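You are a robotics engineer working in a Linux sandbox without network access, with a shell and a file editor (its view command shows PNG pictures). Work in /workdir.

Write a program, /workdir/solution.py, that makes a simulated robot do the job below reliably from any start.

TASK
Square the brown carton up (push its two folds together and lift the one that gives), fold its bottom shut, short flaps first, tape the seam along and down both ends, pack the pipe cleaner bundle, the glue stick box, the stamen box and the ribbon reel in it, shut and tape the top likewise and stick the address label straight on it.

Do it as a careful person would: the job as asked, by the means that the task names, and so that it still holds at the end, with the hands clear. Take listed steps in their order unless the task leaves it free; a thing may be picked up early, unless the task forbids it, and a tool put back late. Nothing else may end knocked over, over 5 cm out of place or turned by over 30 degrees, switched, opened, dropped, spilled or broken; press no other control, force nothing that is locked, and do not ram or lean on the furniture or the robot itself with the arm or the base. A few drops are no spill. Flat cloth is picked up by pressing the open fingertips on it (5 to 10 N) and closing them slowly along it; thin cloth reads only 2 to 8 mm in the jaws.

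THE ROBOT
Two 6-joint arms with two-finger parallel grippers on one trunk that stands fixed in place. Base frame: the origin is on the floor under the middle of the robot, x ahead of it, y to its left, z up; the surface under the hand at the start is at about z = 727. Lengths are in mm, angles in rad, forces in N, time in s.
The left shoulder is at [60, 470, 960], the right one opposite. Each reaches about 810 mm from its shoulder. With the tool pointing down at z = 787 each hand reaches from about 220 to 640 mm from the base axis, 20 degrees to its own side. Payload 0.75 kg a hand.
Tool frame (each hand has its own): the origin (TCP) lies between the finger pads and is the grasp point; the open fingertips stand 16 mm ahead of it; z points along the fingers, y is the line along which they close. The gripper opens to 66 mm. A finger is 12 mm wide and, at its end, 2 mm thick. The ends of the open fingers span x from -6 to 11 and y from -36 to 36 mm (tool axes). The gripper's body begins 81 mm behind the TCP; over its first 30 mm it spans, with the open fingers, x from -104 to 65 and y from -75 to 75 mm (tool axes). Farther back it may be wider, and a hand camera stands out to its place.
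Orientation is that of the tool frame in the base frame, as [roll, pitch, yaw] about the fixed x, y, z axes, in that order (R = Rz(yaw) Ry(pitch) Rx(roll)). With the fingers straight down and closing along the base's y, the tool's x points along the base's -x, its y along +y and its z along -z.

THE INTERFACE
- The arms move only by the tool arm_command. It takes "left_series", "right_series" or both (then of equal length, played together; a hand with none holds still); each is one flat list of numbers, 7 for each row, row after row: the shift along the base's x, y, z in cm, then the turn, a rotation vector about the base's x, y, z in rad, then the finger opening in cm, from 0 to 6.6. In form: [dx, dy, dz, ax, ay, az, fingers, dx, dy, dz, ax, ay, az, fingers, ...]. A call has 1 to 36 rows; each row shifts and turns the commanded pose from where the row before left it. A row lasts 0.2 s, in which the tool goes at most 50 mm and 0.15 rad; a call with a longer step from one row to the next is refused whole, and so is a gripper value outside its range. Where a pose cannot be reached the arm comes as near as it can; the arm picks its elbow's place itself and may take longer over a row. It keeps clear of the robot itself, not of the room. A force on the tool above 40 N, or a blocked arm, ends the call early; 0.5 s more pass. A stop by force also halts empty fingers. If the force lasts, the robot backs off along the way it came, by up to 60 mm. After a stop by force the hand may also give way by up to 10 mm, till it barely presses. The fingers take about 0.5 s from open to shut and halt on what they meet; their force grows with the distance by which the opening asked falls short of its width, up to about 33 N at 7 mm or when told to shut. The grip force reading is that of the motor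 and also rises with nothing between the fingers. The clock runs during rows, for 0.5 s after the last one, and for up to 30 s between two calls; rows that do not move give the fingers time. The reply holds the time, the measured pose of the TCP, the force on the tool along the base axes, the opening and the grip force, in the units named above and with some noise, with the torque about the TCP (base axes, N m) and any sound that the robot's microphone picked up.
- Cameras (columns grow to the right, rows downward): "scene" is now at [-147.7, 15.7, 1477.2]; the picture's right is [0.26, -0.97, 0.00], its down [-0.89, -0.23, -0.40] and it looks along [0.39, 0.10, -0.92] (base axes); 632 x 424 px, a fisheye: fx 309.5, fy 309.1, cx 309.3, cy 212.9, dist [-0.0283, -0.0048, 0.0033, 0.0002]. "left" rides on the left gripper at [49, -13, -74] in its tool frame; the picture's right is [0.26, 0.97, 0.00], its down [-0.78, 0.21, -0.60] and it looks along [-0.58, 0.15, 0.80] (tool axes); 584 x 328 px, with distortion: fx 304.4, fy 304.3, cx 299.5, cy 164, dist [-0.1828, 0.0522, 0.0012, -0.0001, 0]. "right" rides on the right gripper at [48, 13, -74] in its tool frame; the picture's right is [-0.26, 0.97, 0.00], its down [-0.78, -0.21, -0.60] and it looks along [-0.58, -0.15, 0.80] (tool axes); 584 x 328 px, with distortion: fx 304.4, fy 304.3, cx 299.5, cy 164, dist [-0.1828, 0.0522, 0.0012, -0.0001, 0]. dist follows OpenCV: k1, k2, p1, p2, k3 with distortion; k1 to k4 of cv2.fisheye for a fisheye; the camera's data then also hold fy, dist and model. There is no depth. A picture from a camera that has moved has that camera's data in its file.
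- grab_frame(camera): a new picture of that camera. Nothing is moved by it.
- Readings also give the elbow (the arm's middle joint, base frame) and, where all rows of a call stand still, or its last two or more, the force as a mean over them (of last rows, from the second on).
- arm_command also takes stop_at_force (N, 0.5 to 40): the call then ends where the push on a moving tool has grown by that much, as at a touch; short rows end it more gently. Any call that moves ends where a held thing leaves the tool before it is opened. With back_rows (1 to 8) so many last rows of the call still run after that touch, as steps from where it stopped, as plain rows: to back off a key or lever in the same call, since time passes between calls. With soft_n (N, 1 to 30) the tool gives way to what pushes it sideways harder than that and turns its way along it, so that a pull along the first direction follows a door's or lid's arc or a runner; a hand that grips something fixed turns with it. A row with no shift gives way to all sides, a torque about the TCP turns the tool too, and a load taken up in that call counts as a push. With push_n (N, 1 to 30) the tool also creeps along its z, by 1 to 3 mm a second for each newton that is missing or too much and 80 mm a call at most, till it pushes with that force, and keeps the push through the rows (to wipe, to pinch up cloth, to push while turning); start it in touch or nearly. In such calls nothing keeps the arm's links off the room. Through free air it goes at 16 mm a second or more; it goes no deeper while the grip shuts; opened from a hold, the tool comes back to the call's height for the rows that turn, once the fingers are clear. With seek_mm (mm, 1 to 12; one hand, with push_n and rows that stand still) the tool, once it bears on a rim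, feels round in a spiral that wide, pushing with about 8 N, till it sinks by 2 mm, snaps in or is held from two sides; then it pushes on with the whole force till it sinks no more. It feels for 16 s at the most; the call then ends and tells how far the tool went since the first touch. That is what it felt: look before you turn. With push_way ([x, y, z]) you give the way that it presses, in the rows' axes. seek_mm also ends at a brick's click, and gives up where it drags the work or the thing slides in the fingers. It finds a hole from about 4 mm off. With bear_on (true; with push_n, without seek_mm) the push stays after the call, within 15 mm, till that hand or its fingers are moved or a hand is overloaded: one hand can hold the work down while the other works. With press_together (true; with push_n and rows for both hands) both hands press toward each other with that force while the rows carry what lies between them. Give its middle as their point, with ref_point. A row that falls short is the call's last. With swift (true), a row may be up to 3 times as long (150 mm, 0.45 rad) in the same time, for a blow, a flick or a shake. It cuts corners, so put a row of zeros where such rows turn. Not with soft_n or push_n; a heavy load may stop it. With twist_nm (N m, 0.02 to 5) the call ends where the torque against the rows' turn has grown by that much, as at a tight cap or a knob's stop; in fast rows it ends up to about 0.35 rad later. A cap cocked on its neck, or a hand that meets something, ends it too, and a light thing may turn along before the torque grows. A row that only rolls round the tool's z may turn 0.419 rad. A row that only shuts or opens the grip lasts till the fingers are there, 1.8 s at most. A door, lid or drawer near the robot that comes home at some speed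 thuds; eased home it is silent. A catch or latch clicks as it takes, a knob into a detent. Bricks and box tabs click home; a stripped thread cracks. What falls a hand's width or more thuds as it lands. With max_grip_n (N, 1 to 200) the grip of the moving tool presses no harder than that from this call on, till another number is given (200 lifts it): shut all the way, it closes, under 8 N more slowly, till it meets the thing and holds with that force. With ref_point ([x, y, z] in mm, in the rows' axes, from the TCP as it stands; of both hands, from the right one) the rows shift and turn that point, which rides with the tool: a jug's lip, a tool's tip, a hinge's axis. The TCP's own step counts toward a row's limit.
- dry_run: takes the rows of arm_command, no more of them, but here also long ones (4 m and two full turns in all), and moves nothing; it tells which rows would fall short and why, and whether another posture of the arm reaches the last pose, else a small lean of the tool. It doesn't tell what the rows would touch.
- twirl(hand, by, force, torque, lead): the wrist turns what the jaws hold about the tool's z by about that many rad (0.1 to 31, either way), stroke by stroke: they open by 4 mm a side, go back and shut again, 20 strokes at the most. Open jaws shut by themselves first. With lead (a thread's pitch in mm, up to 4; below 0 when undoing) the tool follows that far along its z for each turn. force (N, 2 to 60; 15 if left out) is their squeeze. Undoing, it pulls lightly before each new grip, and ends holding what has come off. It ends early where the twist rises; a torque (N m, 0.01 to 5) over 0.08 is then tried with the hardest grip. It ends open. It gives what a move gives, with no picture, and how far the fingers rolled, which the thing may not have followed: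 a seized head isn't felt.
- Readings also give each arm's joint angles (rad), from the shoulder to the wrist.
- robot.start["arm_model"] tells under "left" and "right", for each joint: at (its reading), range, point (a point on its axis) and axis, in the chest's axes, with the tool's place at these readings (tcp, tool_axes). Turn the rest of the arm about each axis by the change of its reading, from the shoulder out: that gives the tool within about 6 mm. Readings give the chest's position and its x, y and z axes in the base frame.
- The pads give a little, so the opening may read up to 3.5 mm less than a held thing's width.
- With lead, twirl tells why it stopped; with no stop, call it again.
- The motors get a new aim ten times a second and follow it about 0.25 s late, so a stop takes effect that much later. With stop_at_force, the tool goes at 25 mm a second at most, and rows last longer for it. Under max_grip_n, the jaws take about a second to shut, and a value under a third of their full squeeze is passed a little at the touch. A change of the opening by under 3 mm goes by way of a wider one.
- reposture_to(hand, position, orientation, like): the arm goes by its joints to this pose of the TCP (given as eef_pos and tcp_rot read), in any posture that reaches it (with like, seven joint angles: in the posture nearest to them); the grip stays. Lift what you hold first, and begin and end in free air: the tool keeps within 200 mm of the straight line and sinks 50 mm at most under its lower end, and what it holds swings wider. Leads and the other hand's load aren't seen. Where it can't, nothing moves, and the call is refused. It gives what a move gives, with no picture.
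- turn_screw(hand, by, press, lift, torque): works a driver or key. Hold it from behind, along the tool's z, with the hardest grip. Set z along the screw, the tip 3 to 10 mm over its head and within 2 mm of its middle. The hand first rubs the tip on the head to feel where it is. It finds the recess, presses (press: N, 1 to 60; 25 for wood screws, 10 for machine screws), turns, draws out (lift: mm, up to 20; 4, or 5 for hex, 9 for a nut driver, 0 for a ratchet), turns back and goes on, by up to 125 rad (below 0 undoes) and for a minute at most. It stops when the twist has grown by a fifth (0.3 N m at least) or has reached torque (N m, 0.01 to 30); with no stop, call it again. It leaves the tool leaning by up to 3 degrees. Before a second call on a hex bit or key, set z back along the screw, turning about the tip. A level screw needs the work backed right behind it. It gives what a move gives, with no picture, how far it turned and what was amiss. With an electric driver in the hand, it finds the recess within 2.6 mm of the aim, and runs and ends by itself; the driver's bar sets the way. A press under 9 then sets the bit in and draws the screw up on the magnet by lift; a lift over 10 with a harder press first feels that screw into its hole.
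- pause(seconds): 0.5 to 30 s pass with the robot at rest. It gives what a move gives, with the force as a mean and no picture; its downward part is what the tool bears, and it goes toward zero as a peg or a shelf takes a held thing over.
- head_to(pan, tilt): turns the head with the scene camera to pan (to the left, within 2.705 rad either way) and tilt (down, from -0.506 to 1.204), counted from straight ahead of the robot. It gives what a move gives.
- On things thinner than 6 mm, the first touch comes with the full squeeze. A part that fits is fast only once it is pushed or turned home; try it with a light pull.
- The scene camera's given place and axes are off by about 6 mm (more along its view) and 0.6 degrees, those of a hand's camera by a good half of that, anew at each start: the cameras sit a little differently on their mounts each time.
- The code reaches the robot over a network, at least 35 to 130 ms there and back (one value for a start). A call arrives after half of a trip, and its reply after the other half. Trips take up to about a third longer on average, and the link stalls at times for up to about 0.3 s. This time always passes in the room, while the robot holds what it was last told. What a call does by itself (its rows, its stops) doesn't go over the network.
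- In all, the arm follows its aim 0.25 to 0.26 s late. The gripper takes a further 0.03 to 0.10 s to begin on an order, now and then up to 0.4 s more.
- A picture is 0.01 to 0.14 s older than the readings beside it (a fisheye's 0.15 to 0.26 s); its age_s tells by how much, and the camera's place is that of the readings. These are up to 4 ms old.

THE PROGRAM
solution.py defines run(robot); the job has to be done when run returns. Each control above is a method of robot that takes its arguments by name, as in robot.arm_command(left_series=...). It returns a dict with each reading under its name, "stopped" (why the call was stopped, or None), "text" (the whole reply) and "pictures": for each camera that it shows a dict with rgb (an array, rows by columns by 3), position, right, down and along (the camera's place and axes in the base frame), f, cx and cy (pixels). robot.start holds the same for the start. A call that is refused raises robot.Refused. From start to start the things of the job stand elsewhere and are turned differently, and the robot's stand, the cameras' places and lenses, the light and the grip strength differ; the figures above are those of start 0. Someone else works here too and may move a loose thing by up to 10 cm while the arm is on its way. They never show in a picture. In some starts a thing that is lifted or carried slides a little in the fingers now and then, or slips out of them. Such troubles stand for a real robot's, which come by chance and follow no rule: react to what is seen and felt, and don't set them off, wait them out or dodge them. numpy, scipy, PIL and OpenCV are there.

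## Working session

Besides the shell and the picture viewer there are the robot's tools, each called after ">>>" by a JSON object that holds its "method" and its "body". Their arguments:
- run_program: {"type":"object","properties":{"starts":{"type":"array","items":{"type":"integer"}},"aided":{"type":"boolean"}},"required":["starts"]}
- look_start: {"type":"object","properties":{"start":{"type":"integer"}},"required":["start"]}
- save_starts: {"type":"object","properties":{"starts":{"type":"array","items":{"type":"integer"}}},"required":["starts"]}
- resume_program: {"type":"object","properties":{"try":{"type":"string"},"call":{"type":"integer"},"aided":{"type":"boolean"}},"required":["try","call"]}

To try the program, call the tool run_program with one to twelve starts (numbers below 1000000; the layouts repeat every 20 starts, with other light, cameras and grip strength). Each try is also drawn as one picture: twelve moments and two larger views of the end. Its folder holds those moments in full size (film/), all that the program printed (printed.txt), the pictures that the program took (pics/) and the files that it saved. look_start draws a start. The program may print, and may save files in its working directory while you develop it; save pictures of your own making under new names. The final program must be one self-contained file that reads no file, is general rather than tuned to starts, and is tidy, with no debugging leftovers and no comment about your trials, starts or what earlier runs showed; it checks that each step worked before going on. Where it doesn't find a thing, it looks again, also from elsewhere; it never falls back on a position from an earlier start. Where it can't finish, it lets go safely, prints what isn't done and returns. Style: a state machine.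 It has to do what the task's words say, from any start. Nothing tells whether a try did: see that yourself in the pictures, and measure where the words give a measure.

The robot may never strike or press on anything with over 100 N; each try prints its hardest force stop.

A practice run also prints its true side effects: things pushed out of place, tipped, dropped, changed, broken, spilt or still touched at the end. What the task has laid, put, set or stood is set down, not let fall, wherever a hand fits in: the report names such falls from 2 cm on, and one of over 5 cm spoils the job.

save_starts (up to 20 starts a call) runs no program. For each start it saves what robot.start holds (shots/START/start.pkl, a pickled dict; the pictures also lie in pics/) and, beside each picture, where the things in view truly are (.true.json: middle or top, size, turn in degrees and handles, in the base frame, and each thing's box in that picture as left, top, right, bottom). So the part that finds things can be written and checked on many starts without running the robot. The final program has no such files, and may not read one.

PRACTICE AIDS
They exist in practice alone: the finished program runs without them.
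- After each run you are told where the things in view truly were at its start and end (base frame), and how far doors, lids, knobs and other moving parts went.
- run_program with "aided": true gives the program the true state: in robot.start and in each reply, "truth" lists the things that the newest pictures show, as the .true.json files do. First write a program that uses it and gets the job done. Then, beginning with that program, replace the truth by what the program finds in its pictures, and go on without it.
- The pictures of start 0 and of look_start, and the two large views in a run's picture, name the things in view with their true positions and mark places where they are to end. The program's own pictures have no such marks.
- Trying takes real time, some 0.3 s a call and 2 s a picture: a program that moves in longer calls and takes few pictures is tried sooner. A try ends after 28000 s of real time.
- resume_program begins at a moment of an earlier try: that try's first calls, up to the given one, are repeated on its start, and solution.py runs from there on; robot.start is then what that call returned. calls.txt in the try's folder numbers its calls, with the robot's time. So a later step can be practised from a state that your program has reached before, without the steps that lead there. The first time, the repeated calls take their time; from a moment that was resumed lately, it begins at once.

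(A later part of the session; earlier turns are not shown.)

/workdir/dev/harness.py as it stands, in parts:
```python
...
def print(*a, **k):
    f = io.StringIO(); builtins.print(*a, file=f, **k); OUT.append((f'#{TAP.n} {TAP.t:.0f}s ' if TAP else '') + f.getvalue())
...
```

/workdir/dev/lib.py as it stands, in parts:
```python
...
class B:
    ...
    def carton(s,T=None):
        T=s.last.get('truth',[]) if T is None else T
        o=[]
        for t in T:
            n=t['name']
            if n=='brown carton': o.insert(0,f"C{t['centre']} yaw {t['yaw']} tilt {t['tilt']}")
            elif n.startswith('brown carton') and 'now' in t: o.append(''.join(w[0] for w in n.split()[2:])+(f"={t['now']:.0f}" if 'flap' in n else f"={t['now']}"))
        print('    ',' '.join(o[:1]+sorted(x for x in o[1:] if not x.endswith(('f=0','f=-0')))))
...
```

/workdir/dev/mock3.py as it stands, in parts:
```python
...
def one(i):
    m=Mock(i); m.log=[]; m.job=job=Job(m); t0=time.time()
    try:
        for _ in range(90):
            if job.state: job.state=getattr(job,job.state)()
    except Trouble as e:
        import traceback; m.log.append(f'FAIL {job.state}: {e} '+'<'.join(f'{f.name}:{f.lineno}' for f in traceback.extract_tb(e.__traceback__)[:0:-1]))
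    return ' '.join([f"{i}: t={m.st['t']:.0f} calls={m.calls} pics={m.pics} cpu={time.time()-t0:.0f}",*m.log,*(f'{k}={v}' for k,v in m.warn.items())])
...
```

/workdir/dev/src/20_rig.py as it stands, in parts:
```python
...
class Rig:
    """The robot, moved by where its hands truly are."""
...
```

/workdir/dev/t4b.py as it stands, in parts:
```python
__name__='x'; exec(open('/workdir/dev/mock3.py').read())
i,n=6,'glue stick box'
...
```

```bash
cd /workdir/dev; cat src/60_tape.py src/80_job.py
```

```text
# ------------------------------------------------------------------ taping

# The gun's frame here has its origin in the middle of the roller.
ROLLER_HEIGHT, ROLLER = 29, 12.5
GUN_GRIP = Pose(vec(-192, 32.3, -7), aim(0, 48, 180))
GUN_WEIGHT, GUN_MIDDLE = 5, vec(-117, 42, 0)
GUN_OUTLINE = np.array([(*corner, z) for z in (-27, 27) for corner in
                        np.vstack([disc(54, -103, 60)[::3], disc(ROLLER)[::5], oblong(130, 22, -228, 32)])])
END_WALL = HALF_LENGTH + CARD / 2 + ROLLER       # the roller's y on an end wall
TAIL = 52                                        # how far down the tape goes there


def swivelled(grip, angle, slide=0):
    """A grip on the gun after that has turned between the pads and slid along its handle."""
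    return reach(grip.p + 9 * grip.R[:, 2] + X * slide, ry(-angle) @ grip.R, part=9 * Z)


class Taper:
    """Works the tape gun with the right hand, while the left one holds the carton."""

    def __init__(self, bench):
        self.bench, self.rig = bench, bench.rig
        self.grip = GUN_GRIP
        self.home = None

    def hold(self, grip, weight=GUN_WEIGHT):
        self.grip = grip
        outline, middle, roller = ((points - grip.p) @ grip.R for points in (GUN_OUTLINE, GUN_MIDDLE, ZERO))
        self.rig.arms["right"].carry(outline, weight, middle, roller, 2.3)

    def lying(self, gun, tilt=0, up=0, opening=0):
        """The hand's pose on the gun as it lies, or tilted up on its nose."""
        nose, axes = vec(ROLLER, 0, -ROLLER_HEIGHT), gun.R @ ry(tilt)
        return Pose(gun.p + gun.R @ X * ROLLER + Z * up + axes @ (self.grip.p - nose),
                    axes @ self.grip.R, opening)

    def rolling(self, y, z, lean, x=0):
        """The hand's pose with the roller at a point over the carton's top, and the
        handle leaning ahead from upright."""
        carton = self.bench.carton
        axes = carton.R @ rx(-lean) @ np.column_stack([-Z, -Y, -X])
        return Pose(carton.at(x, y, z + CARD / 2) + axes @ self.grip.p, axes @ self.grip.R, 0)

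    def fetch(self):
        bench, rig = self.bench, self.rig
        gun = bench.things["tape gun"]
        bench.fly({"right": bench.view_from("right", gun.p + gun.R @ (-170, 45, ROLLER_HEIGHT), 290)})
        if not bench.spot(gun.name, [rig.picture("right")],
                          Search(gun.p[:2] + (gun.R @ (-103, 60, 0))[:2], 42, (gun.yaw - 15, gun.yaw + 15), 0.45)):
            raise Trouble("the tape gun is no longer where it was")
        gun, self.grip = bench.things[gun.name], GUN_GRIP
        self.home = self.home or gun
        bench.fly({"right": self.lying(gun, 0, 70, 50)})
        rig.move({"right": self.lying(gun, 0, 40, 50)}, step=15, trim=True)
        rig.move({"right": self.lying(gun, 0, 0, 50)}, step=8)
        rig.move({"right": self.lying(gun)}, hold=4, max_grip_n=200)
        if not 18 < rig.width("right") < 27:
            raise Trouble("the fingers missed the tape gun's handle")
        del bench.things[gun.name]
        self.hold(GUN_GRIP)
        rig.move({"right": [self.lying(gun, *step) for step in ((12, 0), (25, 0), (25, 25), (45, 60))]}, step=12)
        self.hold(swivelled(GUN_GRIP, 5))

    def put_back(self):
        self.bench.fly({"right": self.lying(self.home, 45, 60)})
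        self.rig.move({"right": self.lying(self.home, 0, 30)}, step=15)
        self.rig.move({"right": self.lying(self.home, 0, 3)}, step=4)
        self.hold(self.grip, 1)
        self.rig.move({"right": self.lying(self.home)}, rows=2)
        self.rig.release("right", 28)
        self.bench.things["tape gun"] = self.home
        self.rig.move({"right": self.lying(self.home, 0, 80, None)}, step=20)

    def astride(self, z):
        """The open left hand with a fingertip on each long flap."""
        carton = self.bench.carton
        return reach(carton.at(0, 60, z + CARD / 2), carton.R @ aim(-90, 55), OPEN)

    def aside(self, x, y, z):
        """The shut left hand on the far flap, out of the gun's way."""
        return reach(self.bench.carton.at(x, y, z + CARD / 2), aim(-100, 35, -90), 0)

    def shut_flaps(self):
        self.bench.fly({"left": self.astride(85)})
        self.rig.move({"left": self.astride(3)}, step=6, push={"left": -12 * Z})
        if self.rig.miss("left")[2] > 9:
            raise Trouble("the flaps do not lie flat")

    def see_roller(self):
        """Show the roller to the left hand's camera, to learn how the gun sits in the jaws."""
        self.rig.move({"right": [self.rolling(-150, 35, 0), self.rolling(-25, 28, 0)]}, step=25, hold=1)
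        camera, hand = self.rig.picture("left"), self.rig.arms["right"].pose()
        tape = camera.colour("orange")
        edges = [(vec(a, -ROLLER, side * 24), Z * side) for a in (0, -4, -8) for side in (1, -1)]
        edges += [(vec(ROLLER - 1, -5, z), X) for z in range(-15, 16, 6)]
        points, outward = np.array(edges).transpose(1, 0, 2)

        def agreement(grip):
            inner, outer = (sample(tape, camera.project(
                hand.p + (points + side * np.multiply.outer((0.7, 2, 4), outward) - grip.p) @ grip.R @ hand.R.T))
                for side in (-1, 1))
            return (inner - outer).mean()

        grip = max((swivelled(self.grip, angle, slide) for angle, slide
                    in lattice(np.arange(-9, 9, 0.3), range(-12, 13))), key=agreement)
        if agreement(grip) > 0.4:
            self.hold(grip)
        self.rig.move({"right": self.rolling(-150, 35, 0)}, step=25)

    def tape(self):
        """Roll the tape up one end, along the seam and down the other end, and cut it."""
        rig, carton = self.rig, self.bench.carton

        def roll(force, *steps, **options):
            rig.move({"right": [self.rolling(*step) for step in steps]},
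                     push={"right": carton.R @ vec(0, *force)}, **options)

        self.bench.fly({"right": self.rolling(-185, 35, 0)})
        self.shut_flaps()
        self.see_roller()
        roll((0, 0), (-END_WALL - 16, -TAIL, 0), step=20, trim=True)
        rig.heard.clear()
        roll((4, 0), (-END_WALL, -TAIL, 0), step=3, hold=2)
        roll((4, 0), (-END_WALL, -8, 0), step=6)
        roll((2, 0), (-END_WALL, 2, 0), step=3)
        roll((2, 0), (3 - END_WALL, 18, 0), (-95, 18, 0), (-92, ROLLER, 0), step=3.5)
        roll((2, -8), (-90, ROLLER, 0), rows=4)
        roll((2, -8), (-60, ROLLER, 5), (0, ROLLER, 10), step=7)
        rig.move({"left": self.astride(45)}, step=12, push=RELAXED)
        rig.move({"left": shifted(self.astride(55), carton.R @ (70, 10, 0), 0)})
        rig.travel({"left": self.aside(55, 20, 40)})
        rig.lower("left", self.aside(55, 20, 2), 12)
        roll((1, -8), (50, ROLLER, 25), step=8)
        roll((0.5, -7), (88, ROLLER, 40), step=6)
        roll((0, 0), (100, ROLLER, 45), rows=4)
        roll((0, 0), (END_WALL + 4, ROLLER, 50), (END_WALL + 4, -12, 53), step=4)
        roll((-4, 0), (END_WALL, -14, 53), rows=4)
        roll((-4, 0), (END_WALL, -TAIL, 53), step=5)
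        roll((-3, 0), (END_WALL, -TAIL, 35), step=6)
        if "snap" not in rig.heard:
            roll((-3, 0), (END_WALL + 6, -TAIL, 20), step=6)
        roll((0, 0), (END_WALL + 12, -TAIL, 35), rows=4)
        roll((0, 0), (165, -TAIL, 30), (165, 60, 10), step=20)
        rig.move({"left": self.aside(65, 20, 60)}, step=12, push=RELAXED)
        roll((0, 0), (-190, 80, 0))


# --------------------------------------------------------------- labelling

LABEL_X = -38                                    # the label's place across the carton's top


class Labeller:
    """Takes the label off its feeder by the end that stands out, and sticks it on."""

    def __init__(self, bench):
        self.bench, self.rig = bench, bench.rig

    def peel(self):
        bench, rig = self.bench, self.rig
        label = bench.things["label"]
        close_by = Search(label.p[:2], 21, (label.yaw - 12, label.yaw + 12), 0.45)
        bench.fly({"left": bench.view_from("left", label.p + 75 * Z, 230)})
        if not bench.spot("label", [rig.picture("left")], close_by):
            raise Trouble("the label is no longer where it was")
        label = bench.things["label"]

        def jaws(x, z, opening):
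            return reach(label.p + label.R @ (x, 0, 75 + z), aim(label.yaw, 14, -90), opening)

        bench.fly({"left": jaws(-85, 25, 30)})
        rig.move({"left": jaws(-61, 2, 30)}, step=12, trim=True)
        rig.move({"left": jaws(-33, 0, 30)}, step=6)
        rig.move({"left": jaws(-33, 0, 0)}, hold=4, max_grip_n=200)
        rig.move({"left": [jaws(-46, 1, 0), jaws(-76, 3, 0), jaws(-116, 8, 0)]}, step=6)
        rig.move({"left": jaws(-120, 110, 0)}, step=20)
        if bench.spot("label", [rig.picture("scene")], close_by._replace(spread=7, needed=0.7)):
            raise Trouble("the label stayed on its feeder")

    def stick(self):
        rig, carton = self.rig, self.bench.carton

        def jaws(y, z, opening=0):
            return reach(carton.at(LABEL_X, y, z + CARD / 2), carton.R @ aim(-90, 16, -90), opening)

        def finger(y, z, x=0):
            return reach(carton.at(LABEL_X + x, y, z + CARD / 2), carton.R @ aim(60, 50), 0)

        self.bench.fly({"left": jaws(42, 80), "right": finger(-60, 70)})
        rig.move({"left": jaws(42, 45)}, step=12, trim=True)
        rig.move({"left": jaws(42, 7), "right": finger(-15, 30)}, step=5)
        rig.lower("right", finger(-15, 4), 6)
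        rig.move({"left": jaws(42, 11, 10)}, hold=3)
        rig.move({"left": jaws(80, 11, 10)}, step=5)
        rig.move({"left": jaws(150, 70, 10), "right": finger(-15, 25)}, step=20, push=RELAXED)
        for x, y in ((0, 10), (-15, 35), (15, 35), (15, -20), (-15, -20)):
            rig.move({"right": finger(y, 22, x)}, step=15)
            rig.lower("right", finger(y, 4, x), 6)
            rig.move({"right": finger(y, 22, x)}, step=6, push=RELAXED)

    def see_label(self):
        """By how many degrees the label on the carton is askew."""
        camera = self.bench.see_carton()
        carton = self.bench.carton
        guesses = (Thing("label", at_height(carton.at(LABEL_X + x, 9 + y, 0), carton.place[2] + 90),
                         carton.top[2] + CARD / 2 - 75) for x, y in lattice(*[range(-18, 19, 6)] * 2))
        label = refine(max(guesses, key=lambda guess: guess.match(camera, guess.place, 6)), [camera])
        if label.score < 0.35:
            raise Trouble("the label is not on the carton")
        return abs(wrap(label.yaw - carton.place[2], 90))


# ------------------------------------------------------------------ the job

FOLDING_YAW, TAPING_YAW = 3, 44
# Poses (x, y, z, heading, pitch, roll) that show the table to the hands' cameras in many postures.
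CALIBRATION_VIEWS = {
    "left": [(280, 100, 880, -105, 35, 0), (400, 100, 880, -60, 75, 90), (280, -20, 1000, -30, 35, 180),
             (280, 100, 940, -60, 90, 0), (460, 40, 940, -105, 15, -135), (460, 100, 940, -90, 15, 135),
             (280, 40, 1000, -105, 55, -135), (340, -20, 880, -30, 35, 0)],
    "right": [(460, -360, 880, 105, 75, -45), (340, -300, 880, 90, 90, 45), (280, -300, 1000, 60, 55, 90),
              (400, -420, 940, 90, 15, 135), (460, -420, 880, 30, 35, 180), (460, -300, 940, 90, 15, -135),
              (340, -420, 1000, 60, 35, 180), (460, -300, 880, 30, 90, 90)]}
MOST_FAILURES, MOST_STEPS = 5, 120


class Job:
    """The state machine. Each state is a method that gives the name of the next one.
    After a failure it goes on with self.state, which a state may set for that case."""

    def __init__(self, robot):
        self.rig = Rig(robot)
        self.bench = Bench(self.rig)
        self.handler, self.folder = Handler(self.bench), Folder(self.bench)
        self.taper, self.labeller = Taper(self.bench), Labeller(self.bench)
        self.state = "survey"
        self.done, self.failures = Counter(), Counter()
        self.loose = list(ITEMS)
        self.to_do = ["square the carton up", "shut and tape its bottom", "pack the items",
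                      "shut and tape its top", "stick the label on straight"]

    def run(self):
        for _ in range(MOST_STEPS):
            state = self.state
            if self.attempt(state, lambda: setattr(self, "state", getattr(self, state)())):
                self.done[state] += 1
            else:
                self.failures[state] += 1
                self.let_go()
            if self.state is None or self.failures[state] >= MOST_FAILURES:
                break
        self.attempt("park", self.bench.park)
        print("Not done: " + "; ".join(self.to_do) if self.to_do else "The job is done.")

    def attempt(self, name, action, *arguments):
        try:
            action(*arguments)
        except (Trouble, self.rig.robot.Refused) as trouble:
            print(f"{name}: {trouble}")
            return False
        return True

    def let_go(self):
        """Stop pressing, put back what the hands hold, and draw them away."""
        self.attempt("let go", lambda: self.rig.move({hand: arm.goal for hand, arm in self.rig.arms.items()},
                                                     rows=4, push=RELAXED))
        for hand in HANDS:
            self.attempt("let go", self.free_hand, hand)

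    def free_hand(self, hand):
        arm = self.rig.arms[hand]
        if not arm.loaded or self.rig.width(hand) < 12:
            self.rig.release(hand, 6)
        elif arm.weight < 1:
            self.handler.put_back(hand)
        else:
            self.taper.put_back()
        self.rig.back_off(hand, 50)

    def work_place(self, yaw):
        return vec(360, np.clip(self.bench.things["mat"].place[1] + 30, -200, -155), yaw)

    def survey(self):
        """Look at the table from many postures, to learn where the hands truly are."""
        rig, bench = self.rig, self.bench
        bench.turn_head(*HEAD_POSES[0])
        scene = bench.look_for("mat", "flat carton")
        for name in ("label", *ITEMS):
            bench.spot(name, [scene])
        shots = [Shot("scene", scene, None)]
        for views in zip(*CALIBRATION_VIEWS.values()):
            rig.travel({hand: Pose(vec(*view[:3]), aim(*view[3:]), OPEN)
                        for hand, view in zip(HANDS, views)}, hold=1)
            shots += [Shot(hand, rig.picture(hand), rig.arms[hand].readings) for hand in HANDS]
        if min(calibrate(rig, shots, list(bench.things.values())).values()) < 120:
            raise Trouble("the cameras do not agree on the table")
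        bench.look_for("tape gun", "label")
        return "make_room"

    def clear(self, camera, zones=()):
        """Move one item that is in the zones, or that no hand could pick up beside the
        open carton. False if none was moved."""
        opened = Carton(self.work_place(FOLDING_YAW), False, {"near": -50, "far": -50})
        work = [Block(self.work_place(yaw), (HALF_WIDTH + 8, HALF_LENGTH + 8), 900)
                for yaw in np.linspace(FOLDING_YAW, TAPING_YAW, 3)]

        def handy(item):
            return gap(item.footprint(), work) > 8 and any(self.handler.grasps(item, opened.blocks()))

        return any(self.handler.shift(item.name, camera, zones, handy)
                   for item in map(self.bench.things.get, self.loose)
                   if gap(item.footprint(), zones) < 8 or not handy(item))

    def make_room(self):
        """Drag the flat carton to where both hands reach its folds."""
        camera = self.bench.look_for(*ITEMS)
        place = self.bench.see_flat(camera)
        if self.done["make_room"] > 14:
            return "square"
        drag = self.folder.plan_drag(place) if self.folder.hindrance(place) else None
        if self.clear(camera, squaring_room(place, dragged(place, *drag) if drag else place)):
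            return "make_room"
        if drag:
            self.folder.drag(place, *drag)
            return "make_room"
        return "square"

    def square(self):
        bench = self.bench
        flat = bench.carton is None
        self.state = "make_room" if flat else "check_square"
        tube = Tube(bench.things["flat carton"].place, 2) if flat else bench.carton
        self.folder.square(tube, (0, 1, -1, 2, -2)[self.failures["square"]])
        bench.things.pop("flat carton", None)
        bench.carton = Tube(tube.place, 90)
        return "check_square"

    def check_square(self):
        self.folder.stand_by()
        self.bench.see_tube()
        return "square" if self.bench.carton.angle < (78 if self.done["square"] < 3 else 70) else "stand_up"

    def see_carton(self, swing=0):
        self.folder.stand_by()
        return self.bench.see_carton(swing)

    def stand_up(self):
        """Stand the squared carton up at the work place, its bottom on top."""
        if self.clear(self.bench.look_for(*ITEMS)):
            return "stand_up"
        self.folder.stand_by()
        self.bench.see_tube()
        self.folder.carry(Carton(self.work_place(FOLDING_YAW), True), 55, (-8, 82))
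        return "check_standing"

    def check_standing(self):
        try:
            self.see_carton()
        except Trouble:
            self.bench.carton = Tube(self.work_place(FOLDING_YAW) - 75 * Y, 90)
            self.state = "check_square"
            raise
        self.to_do.pop(0)
        return "fold_short_flaps"

    def fold_short_flaps(self):
        self.see_carton()
        self.folder.fold_short_flaps()
        return "fold_long_flaps"

    def fold_long_flaps(self):
        self.see_carton(swing=16)
        self.folder.fold_long_flaps()
        return "crease_long_flaps"

    def crease_long_flaps(self):
        self.see_carton(swing=16)
        self.folder.crease_long_flaps()
        return "turn_for_taping"

    def turn_for_taping(self):
        self.see_carton(swing=16)
        carton = self.bench.carton
        goal = Carton(self.work_place(TAPING_YAW), carton.stilts, carton.flaps)
        if (abs(goal.place - carton.place) > (16, 16, 5)).any():
            self.folder.carry(goal, 8, force=8 if carton.stilts else 10)
        return "fetch_gun"

    def fetch_gun(self):
        if self.failures["fetch_gun"] or "tape gun" not in self.bench.things:
            self.bench.look_for("tape gun")
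        self.taper.fetch()
        return "tape"

    def tape(self):
        self.state = "check_tape"
        self.bench.see_carton(swing=8)
        self.taper.tape()
        self.taper.put_back()
        return "check_tape"

    def check_tape(self):
        """The tape has to lie along the whole seam and keep the flaps shut."""
        self.folder.stand_by()
        if not self.bench.see_taped():
            self.state = "turn_for_taping"
            raise Trouble("the tape does not cover the seam")
        self.to_do.pop(0)
        return "turn_over" if self.bench.carton.stilts else "stick_label"

    def turn_over(self):
        self.see_carton()
        self.folder.carry(Carton(self.work_place(FOLDING_YAW), False), 55, (0, 180))
        return "spread_flaps"

    def spread_flaps(self):
        self.see_carton(swing=16)
        if max(self.bench.carton.flaps[name] for name in LONG_FLAP.values()) < -38 + 4 * self.done["spread_flaps"]:
            return "pack"
        self.folder.spread_long_flaps()
        return "spread_flaps"

    def pack(self):
        """Pack the next item, or have the left hand bring it within the right one's reach."""
        name = self.loose[0]
        camera = self.bench.look_for(*self.loose)
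        self.bench.see_carton()
        grasp = next(self.handler.packing_grasps(self.bench.things[name]), None)
        if grasp:
            self.state = "check_packed"
            self.handler.pack(name, grasp)
            return "check_packed"
        if not self.handler.shift(name, camera, (), lambda item: any(self.handler.packing_grasps(item))):
            raise Trouble(f"cannot get the {name} within reach")
        return "pack"

    def check_packed(self):
        if not self.handler.see_packed(self.loose[:1]):
            self.state = "pack"
            raise Trouble(f"the {self.loose[0]} is not in the carton")
        self.loose.pop(0)
        if self.loose:
            return "pack"
        self.to_do.pop(0)
        return "fold_short_flaps"

    def stick_label(self):
        self.bench.look_for("label")
        self.bench.see_carton()
        self.labeller.peel()
        self.state = "check_label"
        self.labeller.stick()
        return "check_label"

    def check_label(self):
        self.bench.park()
        self.state = "stick_label"
        if self.labeller.see_label() < 10:
            self.to_do.pop(0)
        return None


def run(robot):
    Job(robot).run()
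```

```bash
cd /workdir/dev; cat mock3.py mock_more.py x_job.py harness.py bld truth.py ed.py
```

```text
# kinematic mock with perfect perception: reach, joint jumps, clearances
exec(open('/workdir/dev/new.py').read())
import traceback
MATY={0:(353,-280),1:(453,-330),2:(353,-280),7:(403,-330),8:(453,-180),9:(353,-280),14:(403,-330),16:(453,-180)}
GUNX={0:531,1:618,2:529,4:578,5:529,7:598,8:609,9:509,13:617,14:604,12:669,16:609}
def world(i):
    s,T=shot(i); W={n:true_place(T,n) for n in ('flat carton','label')+ITEMN}
    if i in MATY: W['mat']=vec(*MATY[i],0)
    elif 'hamper tray' in T: W['mat']=true_place(T,'mat')
    else: m=find('mat',[Camera(s['pictures']['scene'])],(400,-230),(130,220),(0,0)).place; W['mat']=vec(round((m[0]-3)/50)*50+3,round((m[1]+30)/50)*50-30,0)
    W['tape gun']=vec(GUNX.get(i,W['mat'][0]+160),W['mat'][1]-352,10); return s,W
class Mock:
    class Refused(Exception): pass
    def __init__(s,i):
        s.start,s.W=world(i); s.st=dict(s.start,text='',stopped=None,pictures={}); s.rig=Rig(s); s.c={h:a.command for h,a in s.rig.arms.items()}; s.warn={}; s.calls=0; s.pics=0
    def low(s,k,v,lim):
        if v<lim: k=[f.name for f in traceback.extract_stack() if 'src/' in f.filename and 'rig' not in f.filename and f.name not in('fly','<genexpr>')][-1]+':'+k; s.warn[k]=min(s.warn.get(k,1e9),round(float(v),1))
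    def arm_command(s,**k):
        R={h:np.reshape(k.get(h+'_series',[]),(-1,7)) for h in HANDS}; n=max(map(len,R.values())); s.calls+=1
        for j in range(n):
            P={}
            for h,a in s.rig.arms.items():
                if len(R[h]):
                    r=R[h][j]; s.c[h]=Pose(s.c[h].p+r[:3]*10,rotmat(r[3:6])@s.c[h].R); q=a.inverse(s.c[h],a.readings); q=q-a.lead(q,0*q,ZERO)
                    s.low(h[0]+'jump',-abs(q-a.readings).max(),-.6); a.readings=q; s.st[h+'_grip_width']=r[6]*10 or 45*s.job.rig.arms[h].loaded; s.low(h[0]+'j5',np.degrees(q[4]),4)
                P[h]=hand_points(a.pose()._replace(grip=s.st[h+'_grip_width']),s.job.rig.arms[h].cargo)
                if len(R[h]) and norm(s.job.rig.arms[h].push)<9: s.low(h[0]+'room',gap(P[h],s.job.bench.blocks('carton','flat carton',*[n for n,t in s.job.bench.things.items() if n in ITEMS and norm(t.p-a.pose().p)<45])),2)
            s.low('hands',np.linalg.norm(P['left'][:,None]-P['right'],axis=2).min(),25)
        for h,a in s.job.rig.arms.items(): s.st[h+'_joint angles']=np.insert(a.inverse(a.goal,s.rig.arms[h].readings),2,0)
        s.st['t']+=.6+.2*n
        return dict(s.st)
    def pause(s,**k): return dict(s.st)
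    head_to=pause
class FakeCam:
    def colour(s,n): return np.ones((9,9),np.float32)
    def project(s,p): return np.full(np.shape(p)[:-1]+(2,),4.)
def _pic(rig,name): rig.robot.pics+=1; return FakeCam()
Rig.picture=_pic
def _spot(b,name,cams,search=None): p=b.rig.robot.W[name]; b.things[name]=Thing(name,p,b.floor_at(p) if name in ITEMS else TABLE); return True
Bench.spot=_spot; Bench.see_carton=lambda b,*a,**k:b.rig.picture('scene'); calibrate=lambda *a:{1:999}
Bench.see_tube=Bench.see_carton; Bench.see_flat=lambda b,c:b.things["flat carton"].place
def _w(rig,h):
    w=rig.reply[h+'_grip_width']; st=rig.robot.job.state
    return w or (30 if sys._getframe(1).f_code.co_name=='pick' or st in('make_room','pack') else 21.8 if 'gun' in st or 'tape' in st else 0 if 'label' in st else 2.5)
Rig.width=_w
_d=Folder.drag
def _drag(f,place,side,shift): _d(f,place,side,shift); m=f.rig.robot; m.W['flat carton']=dragged(place,side,shift); m.log.append(f"drag{side}{shift[:2].astype(int)}>{m.W['flat carton'].astype(int)}")
Folder.drag=_drag
_s=Handler.shift
def _shift(h,name,*a): r=_s(h,name,*a); m=h.rig.robot; m.W[name]=h.bench.things[name].place; m.log.append(f'{name[:4]}>{m.W[name].astype(int) if r else None}'); return r
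Handler.shift=_shift
if os.path.exists('/workdir/dev/mock_more.py'): exec(open('/workdir/dev/mock_more.py').read())
def one(i):
    m=Mock(i); m.log=[]; m.job=job=Job(m); t0=time.time()
    try:
        for _ in range(90):
            if job.state: job.state=getattr(job,job.state)()
    except Trouble as e:
        import traceback; m.log.append(f'FAIL {job.state}: {e} '+'<'.join(f'{f.name}:{f.lineno}' for f in traceback.extract_tb(e.__traceback__)[:0:-1]))
    return ' '.join([f"{i}: t={m.st['t']:.0f} calls={m.calls} pics={m.pics} cpu={time.time()-t0:.0f}",*m.log,*(f'{k}={v}' for k,v in m.warn.items())])
if __name__=='__main__':
    import multiprocessing as mp
    for o in mp.Pool(2).imap(one,list(map(int,sys.argv[1:])) or range(20)): o=' '.join(o.split()); print(o if len(o)<420 else o[:200]+' ... '+o[-200:])
def _st(b): b.carton.flaps=dict.fromkeys(WALLS,90); return True
Bench.see_taped=_st
def _sr(t): t.rig.move({"right": [t.rolling(-150, 35, 0), t.rolling(-25, 28, 0),t.rolling(-150, 35, 0)]})
Taper.see_roller=_sr
def _sp(h,names): h.bench.fly({"right": h.bench.view_from("right", at_height(h.bench.carton.top, MAT), 330)}); return names
Handler.see_packed=_sp; Labeller.see_label=lambda l:0
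def _spot2(b,name,cams,search=None): return False if search and search.needed==.7 else _spot(b,name,cams,search)
Bench.spot=_spot2
def carton_line(T):
    o=[]
    for n,t in T.items():
        if n.startswith('brown carton') and 'now' in t and t['n']>=TAP.n-1 and ('flap' in n and abs(t['now'])>1.5 or 'wall' in n and 'back' not in n): o.append(''.join(w[0] for w in n.split()[2:])+f"={t['now']:.0f}")
    return ' '.join(sorted(o))
def fresh(): return {n:t for n,t in TAP.T.items() if t['n']>=TAP.n-1}
def watch(cls,name,after=None,before=None):
    f=getattr(cls,name)
    def g(self,*a,**k):
        if before: before(self,*a,**k)
        r=None
        try: r=f(self,*a,**k); return r
        finally:
            if after:
                try: after(self,r,*a,**k)
                except Exception as e: 
                    if TAP.T: print('watch',name,repr(e))
    setattr(cls,name,g)
def snap(job):
    rig=job.rig; keep=rig.robot,rig.reply; rig.robot=rig.reply=None
    def plain(v):
        if isinstance(v,(Job,Rig,Arm,Bench,Thing,Carton)): return ('obj',type(v).__name__,{k:plain(x) for k,x in v.__dict__.items() if not(k in('rig','bench') and not isinstance(v,Job)) and not hasattr(x,'bench')})
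        if isinstance(v,tuple) and hasattr(v,'_fields'): return ('nt',type(v).__name__,[plain(x) for x in v])
        if type(v) is dict: return {k:plain(x) for k,x in v.items()}
        if type(v) is list: return [plain(x) for x in v]
        return v
    d=plain(job); d[2]['_sub']={k:{a:plain(b) for a,b in x.__dict__.items() if a not in('rig','bench')} for k,x in job.__dict__.items() if hasattr(x,'bench')}
    rig.robot,rig.reply=keep; TAP.marks.append((TAP.n,job.state,pickle.dumps(d)))
def restore(tap,blob):
    def live(v):
        if isinstance(v,tuple) and v[:1]==('obj',): o=object.__new__(globals()[v[1]]); o.__dict__.update({k:live(x) for k,x in v[2].items()}); return o
        if isinstance(v,tuple) and v[:1]==('nt',): return globals()[v[1]](*map(live,v[2]))
        if type(v) is dict: return {k:live(x) for k,x in v.items()}
        if type(v) is list: return [live(x) for x in v]
        return v
    old=live(pickle.loads(blob)); old.rig.robot=tap; old.rig.take(tap.start if 'left_eef_pos' in tap.start else tap.pause(seconds=.5))
    keep=Rig; globals()['Rig']=lambda r:old.rig; job=Job(tap); globals()['Rig']=keep
    job.bench.__dict__.update(old.__dict__.pop('bench').__dict__)
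    for t in job.bench.things.values(): t.shape=SHAPES[t.name]
    for k,d in old.__dict__.pop('_sub').items(): getattr(job,k).__dict__.update(d)
    job.__dict__.update(old.__dict__); return job
F0=[0]
class Halt(BaseException): pass
def main(tap):
    states=[n for n,f in Job.__dict__.items() if callable(f) and f.__code__.co_argcount==1 and n not in('run','let_go','report','see_carton') and n[0]!='_']
    def enter(job,*a):
        snap(job)
        if job.state==globals().get('STOP') or sum(job.failures.values())>=globals().get('FAILS',99)+F0[0] or TAP.t>globals().get('TMAX',2500): raise Halt
    for n in states: watch(Job,n,lambda job,r,n=n:print('==',n,'->',r,carton_line(TAP.T)),enter)
    def spotted(b,r,name,cams,search=None):
        e=perr(TAP.T,b.things[name]) if r and TAP.T else ZERO
        if not r or search or abs(e).max()>(7 if TAP.n>45 else 25): print('  spot',name,r,len(cams),*([e,round(b.things[name].score,2)] if r else []))
    watch(Bench,'spot',spotted)
    def fitted(c,r,*a,**k):
        if not isinstance(c,Tube): print('  fit',c.place,'err',c.place-true_box(fresh()),round(c.score,2),[int(a) for a in c.flaps.values()])
    watch(Carton,'fit',fitted)
    watch(Bench,'see_tube',lambda b,r:print('  tube',b.carton.place,b.carton.angle,round(b.carton.score,2)))
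    watch(Bench,'see_flat',lambda b,r,c:print('  flat',r,'err',r-true_place(TAP.T,'flat carton')))
    watch(Folder,'drag',lambda f,r,place,side,shift:print('  drag',place,side,shift[:2],'plan',dragged(place,side,shift),'got',true_place(TAP.T,'flat carton') if TAP.T else ''))
    watch(Handler,'pick',lambda h,r,name,g:print('  pick',name,g.hand,g.pose.p,h.rig.width(g.hand)))
    watch(Handler,'put',lambda h,r,hand,pose:print('  put',pose.p))
    if 'extra' in globals(): extra()
    job=restore(tap,zlib.decompress(base64.b64decode(BLOB))) if 'BLOB' in globals() else Job(tap)
    F0[0]=sum(job.failures.values())
    try: job.run()
    except Halt: pass


# ---- dev harness
import pickle, builtins, io, time, base64, zlib, traceback
np.set_printoptions(precision=1, suppress=True, linewidth=200)
OUT = []
TAP = None
def print(*a, **k):
    f = io.StringIO(); builtins.print(*a, file=f, **k); OUT.append((f'#{TAP.n} {TAP.t:.0f}s ' if TAP else '') + f.getvalue())
class Tap:
    def __init__(s, robot, n=0):
        s.r = robot; s.start = robot.start; s.Refused = robot.Refused; s.n = n; s.log = []; s.T = {}; s.t = 0; s.marks = []
        s.note('start', {}, robot.start)
    def note(s, name, kw, r):
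        s.t = r.get('t', s.t)
        for t in r.get('truth', []): s.T[t['name']] = dict(t, n=s.n)
        e = {k: v for k, v in r.items() if k != 'pictures'}
        e.update(n=s.n, call=name, kw=kw, pics={c: {k: v for k, v in P.items() if k != 'rgb'} for c, P in (r.get('pictures') or {}).items()})
        s.log.append(e)
        extra = [l for l in r.get('text', '').split('\n') if l.startswith('heard')]
        if name == 'arm_command' and (extra or r['stopped']): print('  TEXT', extra, r['stopped'] or '')
    def __getattr__(s, name):
        def call(**kw):
            r = getattr(s.r, name)(**kw); s.n += 1; s.note(name, kw, r); return r
        return call
def run(robot):
    global TAP
    TAP = Tap(robot, globals().get('N0', 0))
    try: main(TAP)
    except Exception: print(traceback.format_exc()[-1500:])
    finally:
        pickle.dump(TAP.log, open('log.pkl', 'wb')); pickle.dump(TAP.marks, open('marks.pkl', 'wb')); open('out.txt', 'w').write(''.join(OUT))
#!/usr/bin/env python3
# bld [stop=STATE] [from=RUN:STATE[:k]] [extra files]
import sys,glob,pickle,zlib,base64
D='/workdir/dev/'; s=''.join(open(f).read() for f in sorted(glob.glob(D+'src/*.py')))
if 'final' not in sys.argv:
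    s+=''.join(open(D+f).read() for f in ['harness.py','truth.py','x_job.py']+[a for a in sys.argv[1:] if a.endswith('.py')])
for a in sys.argv[1:]:
    if a.startswith(('fails=','tmax=')): s+='\n'+a.upper()+'\n'
    if a.startswith('stop='): s+=f'\nSTOP={a[5:]!r}\n'
    if a.startswith('from='):
        run,state,*k=a[5:].split(':'); d=sorted(glob.glob(f'/workdir/runs/{run}'))[0]
        n,_,blob=[m for m in pickle.load(open(d+'/marks.pkl','rb')) if m[1]==state][int(k[0]) if k else 0]
        s+=f'\nN0={n}\nBLOB={base64.b64encode(zlib.compress(blob))!r}\n'; print('resume',d.split('/')[-1],n)
open('/workdir/solution.py','w').write(s)
ITEMN=('pipe cleaner bundle','glue stick box','stamen box','ribbon reel')
def true_place(T,name):
    if name=='flat carton':
        t=T['brown carton inside']; yaw=t['yaw']+90; return vec(*(t['top']+rz(yaw)@[45,-75,0])[:2],yaw)
    if name=='label': t=T['address label']; return vec(*t['centre'][:2],t['yaw']+90)
    if name=='tape gun': t=T['blue tape gun']; return vec(*(t['centre']+rz(t['yaw'])@[141,-50,0])[:2],t['yaw'])
    if name=='mat': t=T['hamper tray']; return vec(t['centre'][0]+37,t['centre'][1]-620,0)
    t=T[name]; return vec(*t['centre'][:2],t['yaw'])
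def perr(T,th):
    d=th.place-true_place(T,th.name); d[2]=wrap(d[2],th.shape.period) if th.shape.period else 0; return d
def true_box(T):
    "centre and yaw of the squared carton from any flap's hinge"
    for n,t in T.items():
        if n.endswith('flap') and abs(t['axis'][2])<.1:
            short=n.split()[2] in('left','right'); up=t['pivot'][2]>815; out=np.cross(t['axis'],Z)*(-1 if up else 1)
            return vec(*(t['pivot']-unit(out)*(107 if short else 76.7))[:2],wrap(heading_of(out)+90*short,180))
    return np.full(3,np.nan)
import glob
def sub(a,b,n=1):
    fs=[f for f in sorted(glob.glob('/workdir/dev/src/*.py')) if a in open(f).read()]
    assert len(fs)==1,(fs,a); s=open(fs[0]).read(); assert n!=1 or s.count(a)==1,('many',a); open(fs[0],'w').write(s.replace(a,b))
def between(a,b,new):
    "replace from a up to (not including) b"
    fs=[f for f in sorted(glob.glob('/workdir/dev/src/*.py')) if a in open(f).read()]
    assert len(fs)==1,(fs,a); s=open(fs[0]).read(); assert s.count(a)==1,('many',a); i=s.index(a); j=s.index(b,i+1) if b else len(s); open(fs[0],'w').write(s[:i]+new+s[j:])
```

```bash
cd /workdir/dev; cat new.py tr.py pr mont.py; export OMP_NUM_THREADS=1; time python3 mock3.py 16 7
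```

```text
import glob,pickle,sys,os,json,time
for _f in sorted(glob.glob('/workdir/dev/src/*.py')): exec(compile(open(_f).read(),_f,'exec'))
np.set_printoptions(precision=1,suppress=True,linewidth=200)
def shot(i):
    s=pickle.load(open(f'/workdir/shots/{i}/start.pkl','rb')); T={}
    for c in ['scene','left','right']:
        for t in json.load(open(f'/workdir/shots/{i}/pics/000_{c}.true.json'))['things']: T[t['name']]=t
    return s,T
class Still:
    def __init__(s,i): s.start=shot(i)[0]
    def grab_frame(s,camera): return s.start
def grid(ims,cols,f='/tmp/a.png'):
    ims=[np.clip(i,0,255).astype(np.uint8) for i in ims]; ims=[np.dstack([i]*3) if i.ndim==2 else i for i in ims]
    H=max(i.shape[0] for i in ims);W=max(i.shape[1] for i in ims)
    ims=[np.pad(i,((0,H-i.shape[0]),(0,W-i.shape[1]),(0,0))) for i in ims]
    while len(ims)%cols: ims.append(ims[0]*0)
    cv2.imwrite(f,np.vstack([np.hstack(ims[j:j+cols]) for j in range(0,len(ims),cols)])[...,::-1])
class Replay:
    "a recorded try; at(n) makes the rig stand as at call n"
    def __init__(s,run):
        s.dir=sorted(glob.glob(f'/workdir/runs/{run}'))[0]; s.log=pickle.load(open(s.dir+'/log.pkl','rb')); s.by={e['n']:e for e in s.log}
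        s.frames=[(e['n'],e['kw']['camera']) for e in s.log if e['call']=='grab_frame']
        fs=sorted(glob.glob(s.dir+'/pics/*.png'),key=lambda f:int(os.path.basename(f).split('_')[0])); s.file=dict(zip(s.frames[::-1],fs[::-1]))
        s.file.update({(0,c):f'{s.dir}/pics/000_{c}.png' for c in('scene','left','right')}); s.start=s.full(s.log[0]) if s.log[0]['n']==0 else s.log[0]
        s.T={t['name']:t for e in s.log for t in e.get('truth',[])}
    def full(s,e): return dict(e,pictures={c:dict(P,rgb=cv2.imread(s.file[e['n'],c])[...,::-1]) for c,P in e['pics'].items()})
    def grab_frame(s,camera): return s.full(s.by[s.n])
    def at(s,rig,n):
        s.n=n; rig.take([e for e in s.log if e['n']<=n and 'left_eef_pos' in e][-1])
    def pic(s,rig,n):
        s.at(rig,n); return rig.picture(s.by[n]['kw']['camera'])
    def truth(s,n): return {t['name']:t for e in s.log if e['n']<=n for t in e.get('truth',[])}
COL=dict(brown=(150,110,70),orange=(255,140,0),slate=(60,80,120),blue=(0,90,255),pale=(150,220,255),lilac=(170,90,255),pink=(255,130,190),red=(255,0,0),white=(255,255,255),dark=(40,40,40),green=(0,150,0))
def classes(cam): return np.array([COL[e[0]] for e in PALETTE])[cam.classes]*(.5+.5*cam.clear[...,None])
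def draw(cam,things,w=3,sc=1):
    im=cv2.resize(cam.rgb,None,fx=sc,fy=sc,interpolation=cv2.INTER_CUBIC)
    def dots(U,col):
        for u in (U+.5)*sc-.5:
            if abs(u).max()<5000: cv2.circle(im,tuple(int(x*8) for x in u),8,col,-1,cv2.LINE_AA,3)
    for th in things:
        for part in th.shape.parts: dots(cam.project(th.rim(part,cam.p,count=int(30+th.radius/2.5))[0]),(255,0,0))
        dots(th.edges(cam,w)[:,3:5],(0,255,0))
    return im
def load(st):
    r=Replay(f'033_start{st}'); rig=Rig(r); a,rig.scene_shift,rig.scene_turn,th=pickle.load(open(f'/tmp/cal{st}.pkl','rb'))
    for h in HANDS: rig.arms[h].offset=a[h][0]; rig.arms[h].nominal=rig.arms[h].mount; rig.arms[h].mount=Pose(*a[h][1])
    return r,rig,[Thing(*t) for t in th]
ST=(0,1,2,4,5,7,8,9,13,14)
def topview(cam,th,x0,x1,y0,y1,z,res,gridmm=0):
    xs=np.arange(x1,x0,-res); ys=np.arange(y1,y0,-res)
    G=np.stack([*np.meshgrid(xs,ys,indexing='ij'),np.full((len(xs),len(ys)),z)],-1); im=sample(cam.rgb,cam.project(th.p+G@rz(th.yaw).T))
    if gridmm: im[(abs(wrap(G[...,0],gridmm))<res*.51)&(abs(wrap(G[...,1],gridmm))<res*1.51)|(abs(wrap(G[...,0],gridmm))<res*1.51)&(abs(wrap(G[...,1],gridmm))<res*.51)]=(0,255,0)
    return im
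def drawbox(cam,b,sc=2,half=85):
    u=cam.project(b.middle).astype(int)-half; im=cv2.resize(cam.rgb[u[1]:u[1]+2*half,u[0]:u[0]+2*half],None,fx=sc,fy=sc,interpolation=cv2.INTER_CUBIC)
    for p in (cam.project(b.top+b.lines(cam.p)[0]@b.R.T)-u+.5)*sc-.5: cv2.circle(im,tuple(int(x*8) for x in p),5,(0,255,0),-1,cv2.LINE_AA,3)
    return im
exec(open('/workdir/dev/truth.py').read())
import sys
exec(open('/workdir/dev/new.py').read())
def calrig(r):
    marks=pickle.load(open(r.dir+'/marks.pkl','rb')); d=pickle.loads(marks[-1][2])[2]['rig'][2]
    rig=object.__new__(Rig); rig.robot=r; rig.heard=[]; rig.arms={}
    rig.scene_shift,rig.scene_turn=d['scene_shift'],d['scene_turn']
    for h in HANDS:
        a=d['arms'][h][2]; A=Arm(h,a['shoulder']); A.offset=a['offset']; A.mount=Pose(*a['mount'][2][:2]); rig.arms[h]=A
    return rig
if __name__=='__main__':
    r=Replay(sys.argv[1]); rig=calrig(r)
    for e in r.log:
        if int(sys.argv[2])<=e['n']<=int(sys.argv[3]) and 'left_eef_pos' in e and e['call']!='grab_frame':
            rig.take(e); T={t['name']:t for t in e.get('truth',[])}
            s=f"{e['n']:3d} {e['t']:4.0f}"
            for h in HANDS:
                P=rig.arms[h].pose(); s+=f" {h[0].upper()}{(P.p+16*P.R[:,2]).round(1)} F{np.round(e[h+'_contact_force']).astype(int)} w{e[h+'_grip_width']:.0f}".replace('  ',' ').replace('[ ','[')
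            for n,t in T.items():
                if n=='brown carton' or n=='brown carton inside' and 'brown carton' not in T: s+=f" C{np.round(t.get('centre',t.get('top'))).astype(int)} y{t['yaw']+90:.0f} t{t.get('tilt',0):.0f}"
                if n.startswith('brown carton') and 'now' in t and ('flap' in n and abs(t['now'])>2 or 'left wall' in n or 'right wall' in n and 'brown carton left wall' not in T): s+=' '+''.join(w[0] for w in n.split()[2:])+f"={t['now']:.0f}"
            print(s)
#!/bin/bash
d=$(ls -dt /workdir/runs/* | head -1); [ -n "$1" ] && d=$(ls -d /workdir/runs/$1* | head -1)
cat $d/out.txt $d/printed.txt 2>/dev/null | grep -v '^ *\.\?$' | cut -c1-${2:-260}
#!/usr/bin/env python3
# usage: mont.py run(or 'last') cols scale pattern...
import sys,glob,cv2,numpy as np,os
run=sys.argv[1]
run=sorted(glob.glob('/workdir/runs/*'),key=os.path.getmtime)[-1] if run=='last' else glob.glob(f'/workdir/runs/{run}*')[0]
cols=int(sys.argv[2]); sc=float(sys.argv[3])
fs=[]
for p in sys.argv[4:]:
    sl=None
    if '@' in p: p,sl=p.split('@')
    a=[f for f in sorted(glob.glob(f'{run}/{p}' if '/' in p else f'{run}/pics/{p}')) if f.endswith(('png','jpg')) and '/000_' not in f]
    fs+=eval(f'a[{sl}]') if sl else a
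ims=[]
for f in fs:
    im=cv2.resize(cv2.imread(f),None,fx=sc,fy=sc,interpolation=cv2.INTER_CUBIC if sc>1 else cv2.INTER_AREA)
    cv2.putText(im,os.path.basename(f)[:-4],(3,14),0,.5,(0,255,255),1); ims.append(im)
H=max(i.shape[0] for i in ims);W=max(i.shape[1] for i in ims)
ims=[np.pad(i,((0,H-i.shape[0]),(0,W-i.shape[1]),(0,0))) for i in ims]
while len(ims)%cols: ims.append(ims[0]*0)
cv2.imwrite('/tmp/a.png',np.vstack([np.hstack(ims[j:j+cols]) for j in range(0,len(ims),cols)])); print(run,len(fs))
16: t=677 calls=270 pics=59 cpu=12 drag-1[-20 0]>[ 421 -180 -3] glue>[340 115 0] stam>[340 115 180] ribb>[400 85 45] ribb>[400 85 0] FAIL fold_long_flaps: the left arm would run into a joint's stop move:131<roll:210<fold_long_flaps:222<fold_long_flaps:163 fetch:rroom=-12.0 fetch:rjump=-0.6 roll:hands=21.0 tape:hands=5.4 carry:ljump=-0.7 pick:rroom=-17.3
7: t=639 calls=249 pics=52 cpu=9 pipe>[310 145 0] drag-1[-60 80]>[ 364 -294 3] pipe>[265 145 45] FAIL fold_long_flaps: the right arm would run into a joint's stop move:131<fold_long_flaps:221<fold_long_flaps:163 fetch:rroom=-11.8 roll:hands=20.3 tape:hands=3.9 carry:ljump=-1.0 pick:rroom=-17.6
real	0m12.551s
user	0m21.808s
sys	0m0.287s
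```

```bash
cd /workdir/dev; cat > /tmp/d1.py <<'EOF'
import sys
sys.argv=['x']
src=open('/workdir/dev/mock3.py').read().replace("if __name__=='__main__':","if 0:")
exec(src)
_m=Rig.move
def mv(rig,paths,**k):
    j=getattr(rig.robot,'job',None)
    try: return _m(rig,paths,**k)
    finally:
        if j and j.state=='fold_long_flaps':
            print(j.bench.carton.stilts,[f.name+':'+str(f.lineno) for f in traceback.extract_stack()][-2],*(np.degrees(a.readings).round() for a in rig.arms.values()))
Rig.move=mv
print(one(16)[-200:]); print(one(7)[-200:])
EOF
OMP_NUM_THREADS=1 python3 /tmp/d1.py
```

```text
True travel:175 [ 42.   3. 109.  45.  39. -67.] [ -16.  -11.  125.   46.   77. -112.]
True travel:175 [  54.   17.  121.  131.   45. -148.] [  33.    2.   94.   21.   73. -155.]
True take:213 [  59.   25.  106.  132.   38. -145.] [  33.    2.   94.   21.   73. -155.]
True take:214 [  59.   25.  106.  132.   38. -145.] [  33.    2.   94.   21.   73. -155.]
True fold_long_flaps:220 [  59.   25.  106.  132.   38. -145.] [  39.    8.   91.   20.   69. -149.]
True fold_long_flaps:221 [  59.   25.  106.  132.   38. -145.] [  38.   15.  105.   25.   49. -160.]
True roll:210 [ 51.  33.  97. 117.  50. -96.] [  38.   15.  105.   25.   49. -160.]
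True fold_long_flaps:223 [ 51.  33.  97. 117.  50. -96.] [  24.   -3.   99.   22.   76. -163.]
True roll:210 [ 48.  43.  91. 118.  61. -63.] [  24.   -3.   99.   22.   76. -163.]
True roll:210 [ 52.  32.  98. 117.  49. -98.] [  24.   -3.   99.   22.   76. -163.]
True travel:175 [ 52.  32.  98. 117.  49. -98.] [ -5.  15. 104.  75.  91.  59.]
True fly:54 [ 52.  32.  98. 117.  49. -98.] [ -5.  24. 109.  76.  88.  47.]
True take:213 [ 52.  32.  98. 117.  49. -98.] [  6.  23. 110.  83.  80.  48.]
True take:214 [ 52.  32.  98. 117.  49. -98.] [  6.  23. 110.  83.  80.  48.]
True roll:210 [ 52.  32.  98. 117.  49. -98.] [  7.  25. 133. 103.  82. -58.]
True roll:210 [ 52.  32.  98. 117.  49. -98.] [  6.  18. 125.  93.  76.  -1.]
True fold_long_flaps:230 [ 52.  32.  98. 117.  49. -98.] [  6.  18. 125.  93.  76.  -1.]
True fold_long_flaps:231 [  46.   25.  112.  116.   56. -103.] [ -6.  18. 124.  83.  83.  -1.]
False travel:175 [ 42.   3. 109.  45.  39. -67.] [ -16.  -11.  125.   46.   77. -112.]
False travel:175 [ 61.  29. 127. 157.  57. 159.] [  33.    5.  104.   23.   60. -160.]
False take:213 [ 66.  35. 112. 160.  48. 160.] [  33.    5.  104.   23.   60. -160.]
False take:214 [ 66.  35. 112. 160.  48. 160.] [  33.    5.  104.   23.   60. -160.]
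False fold_long_flaps:220 [ 66.  35. 112. 160.  48. 160.] [  39.   12.  100.   22.   56. -155.]
False fold_long_flaps:221 [ 66.  35. 112. 160.  48. 160.] [  38.   23.  109.   31.   38. -168.]
False roll:210 [ 66.  35. 112. 160.  48. 160.] [  38.   23.  109.   31.   38. -168.]
eft arm would run into a joint's stop move:131<mv:8<roll:210<fold_long_flaps:222<fold_long_flaps:163 fetch:rroom=-12.0 fetch:rjump=-0.6 roll:hands=21.0 tape:hands=5.4 carry:ljump=-0.7 pick:rroom=-17.3
True travel:175 [ 47.   9. 102.  41.  37. -60.] [ -24.   -8.  122.   44.   82. -117.]
True travel:175 [  58.   22.  112.  132.   41. -147.] [  26.   -2.   99.   22.   74. -161.]
True take:213 [  62.   31.   96.  131.   33. -142.] [  26.   -2.   99.   22.   74. -161.]
True take:214 [  62.   31.   96.  131.   33. -142.] [  26.   -2.   99.   22.   74. -161.]
True fold_long_flaps:220 [  62.   31.   96.  131.   33. -142.] [  33.    3.   97.   21.   69. -155.]
True fold_long_flaps:221 [  62.   31.   96.  131.   33. -142.] [  33.   11.  112.   27.   49. -167.]
True roll:210 [ 55.  38.  87. 116.  45. -91.] [  33.   11.  112.   27.   49. -167.]
True fold_long_flaps:223 [ 55.  38.  87. 116.  45. -91.] [  17.   -5.  102.   23.   79. -170.]
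True roll:210 [ 51.  48.  81. 118.  56. -58.] [  17.   -5.  102.   23.   79. -170.]
True roll:210 [ 55.  38.  87. 116.  44. -93.] [  17.   -5.  102.   23.   79. -170.]
True travel:175 [ 55.  38.  87. 116.  44. -93.] [-12.  16. 103.  72.  97.  58.]
True fly:54 [ 55.  38.  87. 116.  44. -93.] [-12.  25. 107.  71.  93.  46.]
True take:213 [ 55.  38.  87. 116.  44. -93.] [ -1.  23. 110.  78.  85.  47.]
True take:214 [ 55.  38.  87. 116.  44. -93.] [ -1.  23. 110.  78.  85.  47.]
True roll:210 [ 55.  38.  87. 116.  44. -93.] [ -2.  25. 134.  95.  85. -57.]
True roll:210 [ 55.  38.  87. 116.  44. -93.] [ -2.  18. 126.  86.  81.  -1.]
True fold_long_flaps:230 [ 55.  38.  87. 116.  44. -93.] [ -2.  18. 126.  86.  81.  -1.]
True fold_long_flaps:231 [  50.   29.  104.  118.   51. -100.] [-14.  19. 123.  77.  88.  -1.]
False travel:175 [ 47.   9. 102.  41.  37. -60.] [ -24.   -8.  122.   44.   82. -117.]
False travel:175 [ 65.  32. 118. 160.  51. 160.] [  26.    2.  109.   24.   62. -167.]
False take:213 [ 68.  39. 102. 161.  42. 161.] [  26.    2.  109.   24.   62. -167.]
False take:214 [ 68.  39. 102. 161.  42. 161.] [  26.    2.  109.   24.   62. -167.]
False fold_long_flaps:220 [ 68.  39. 102. 161.  42. 161.] [  33.    7.  107.   24.   57. -161.]
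False fold_long_flaps:221 [ 68.  39. 102. 161.  42. 161.] [  33.    7.  107.   24.   57. -161.]
IL fold_long_flaps: the right arm would run into a joint's stop move:131<mv:8<fold_long_flaps:221<fold_long_flaps:163 fetch:rroom=-11.8 roll:hands=20.3 tape:hands=3.9 carry:ljump=-1.0 pick:rroom=-17.6
```

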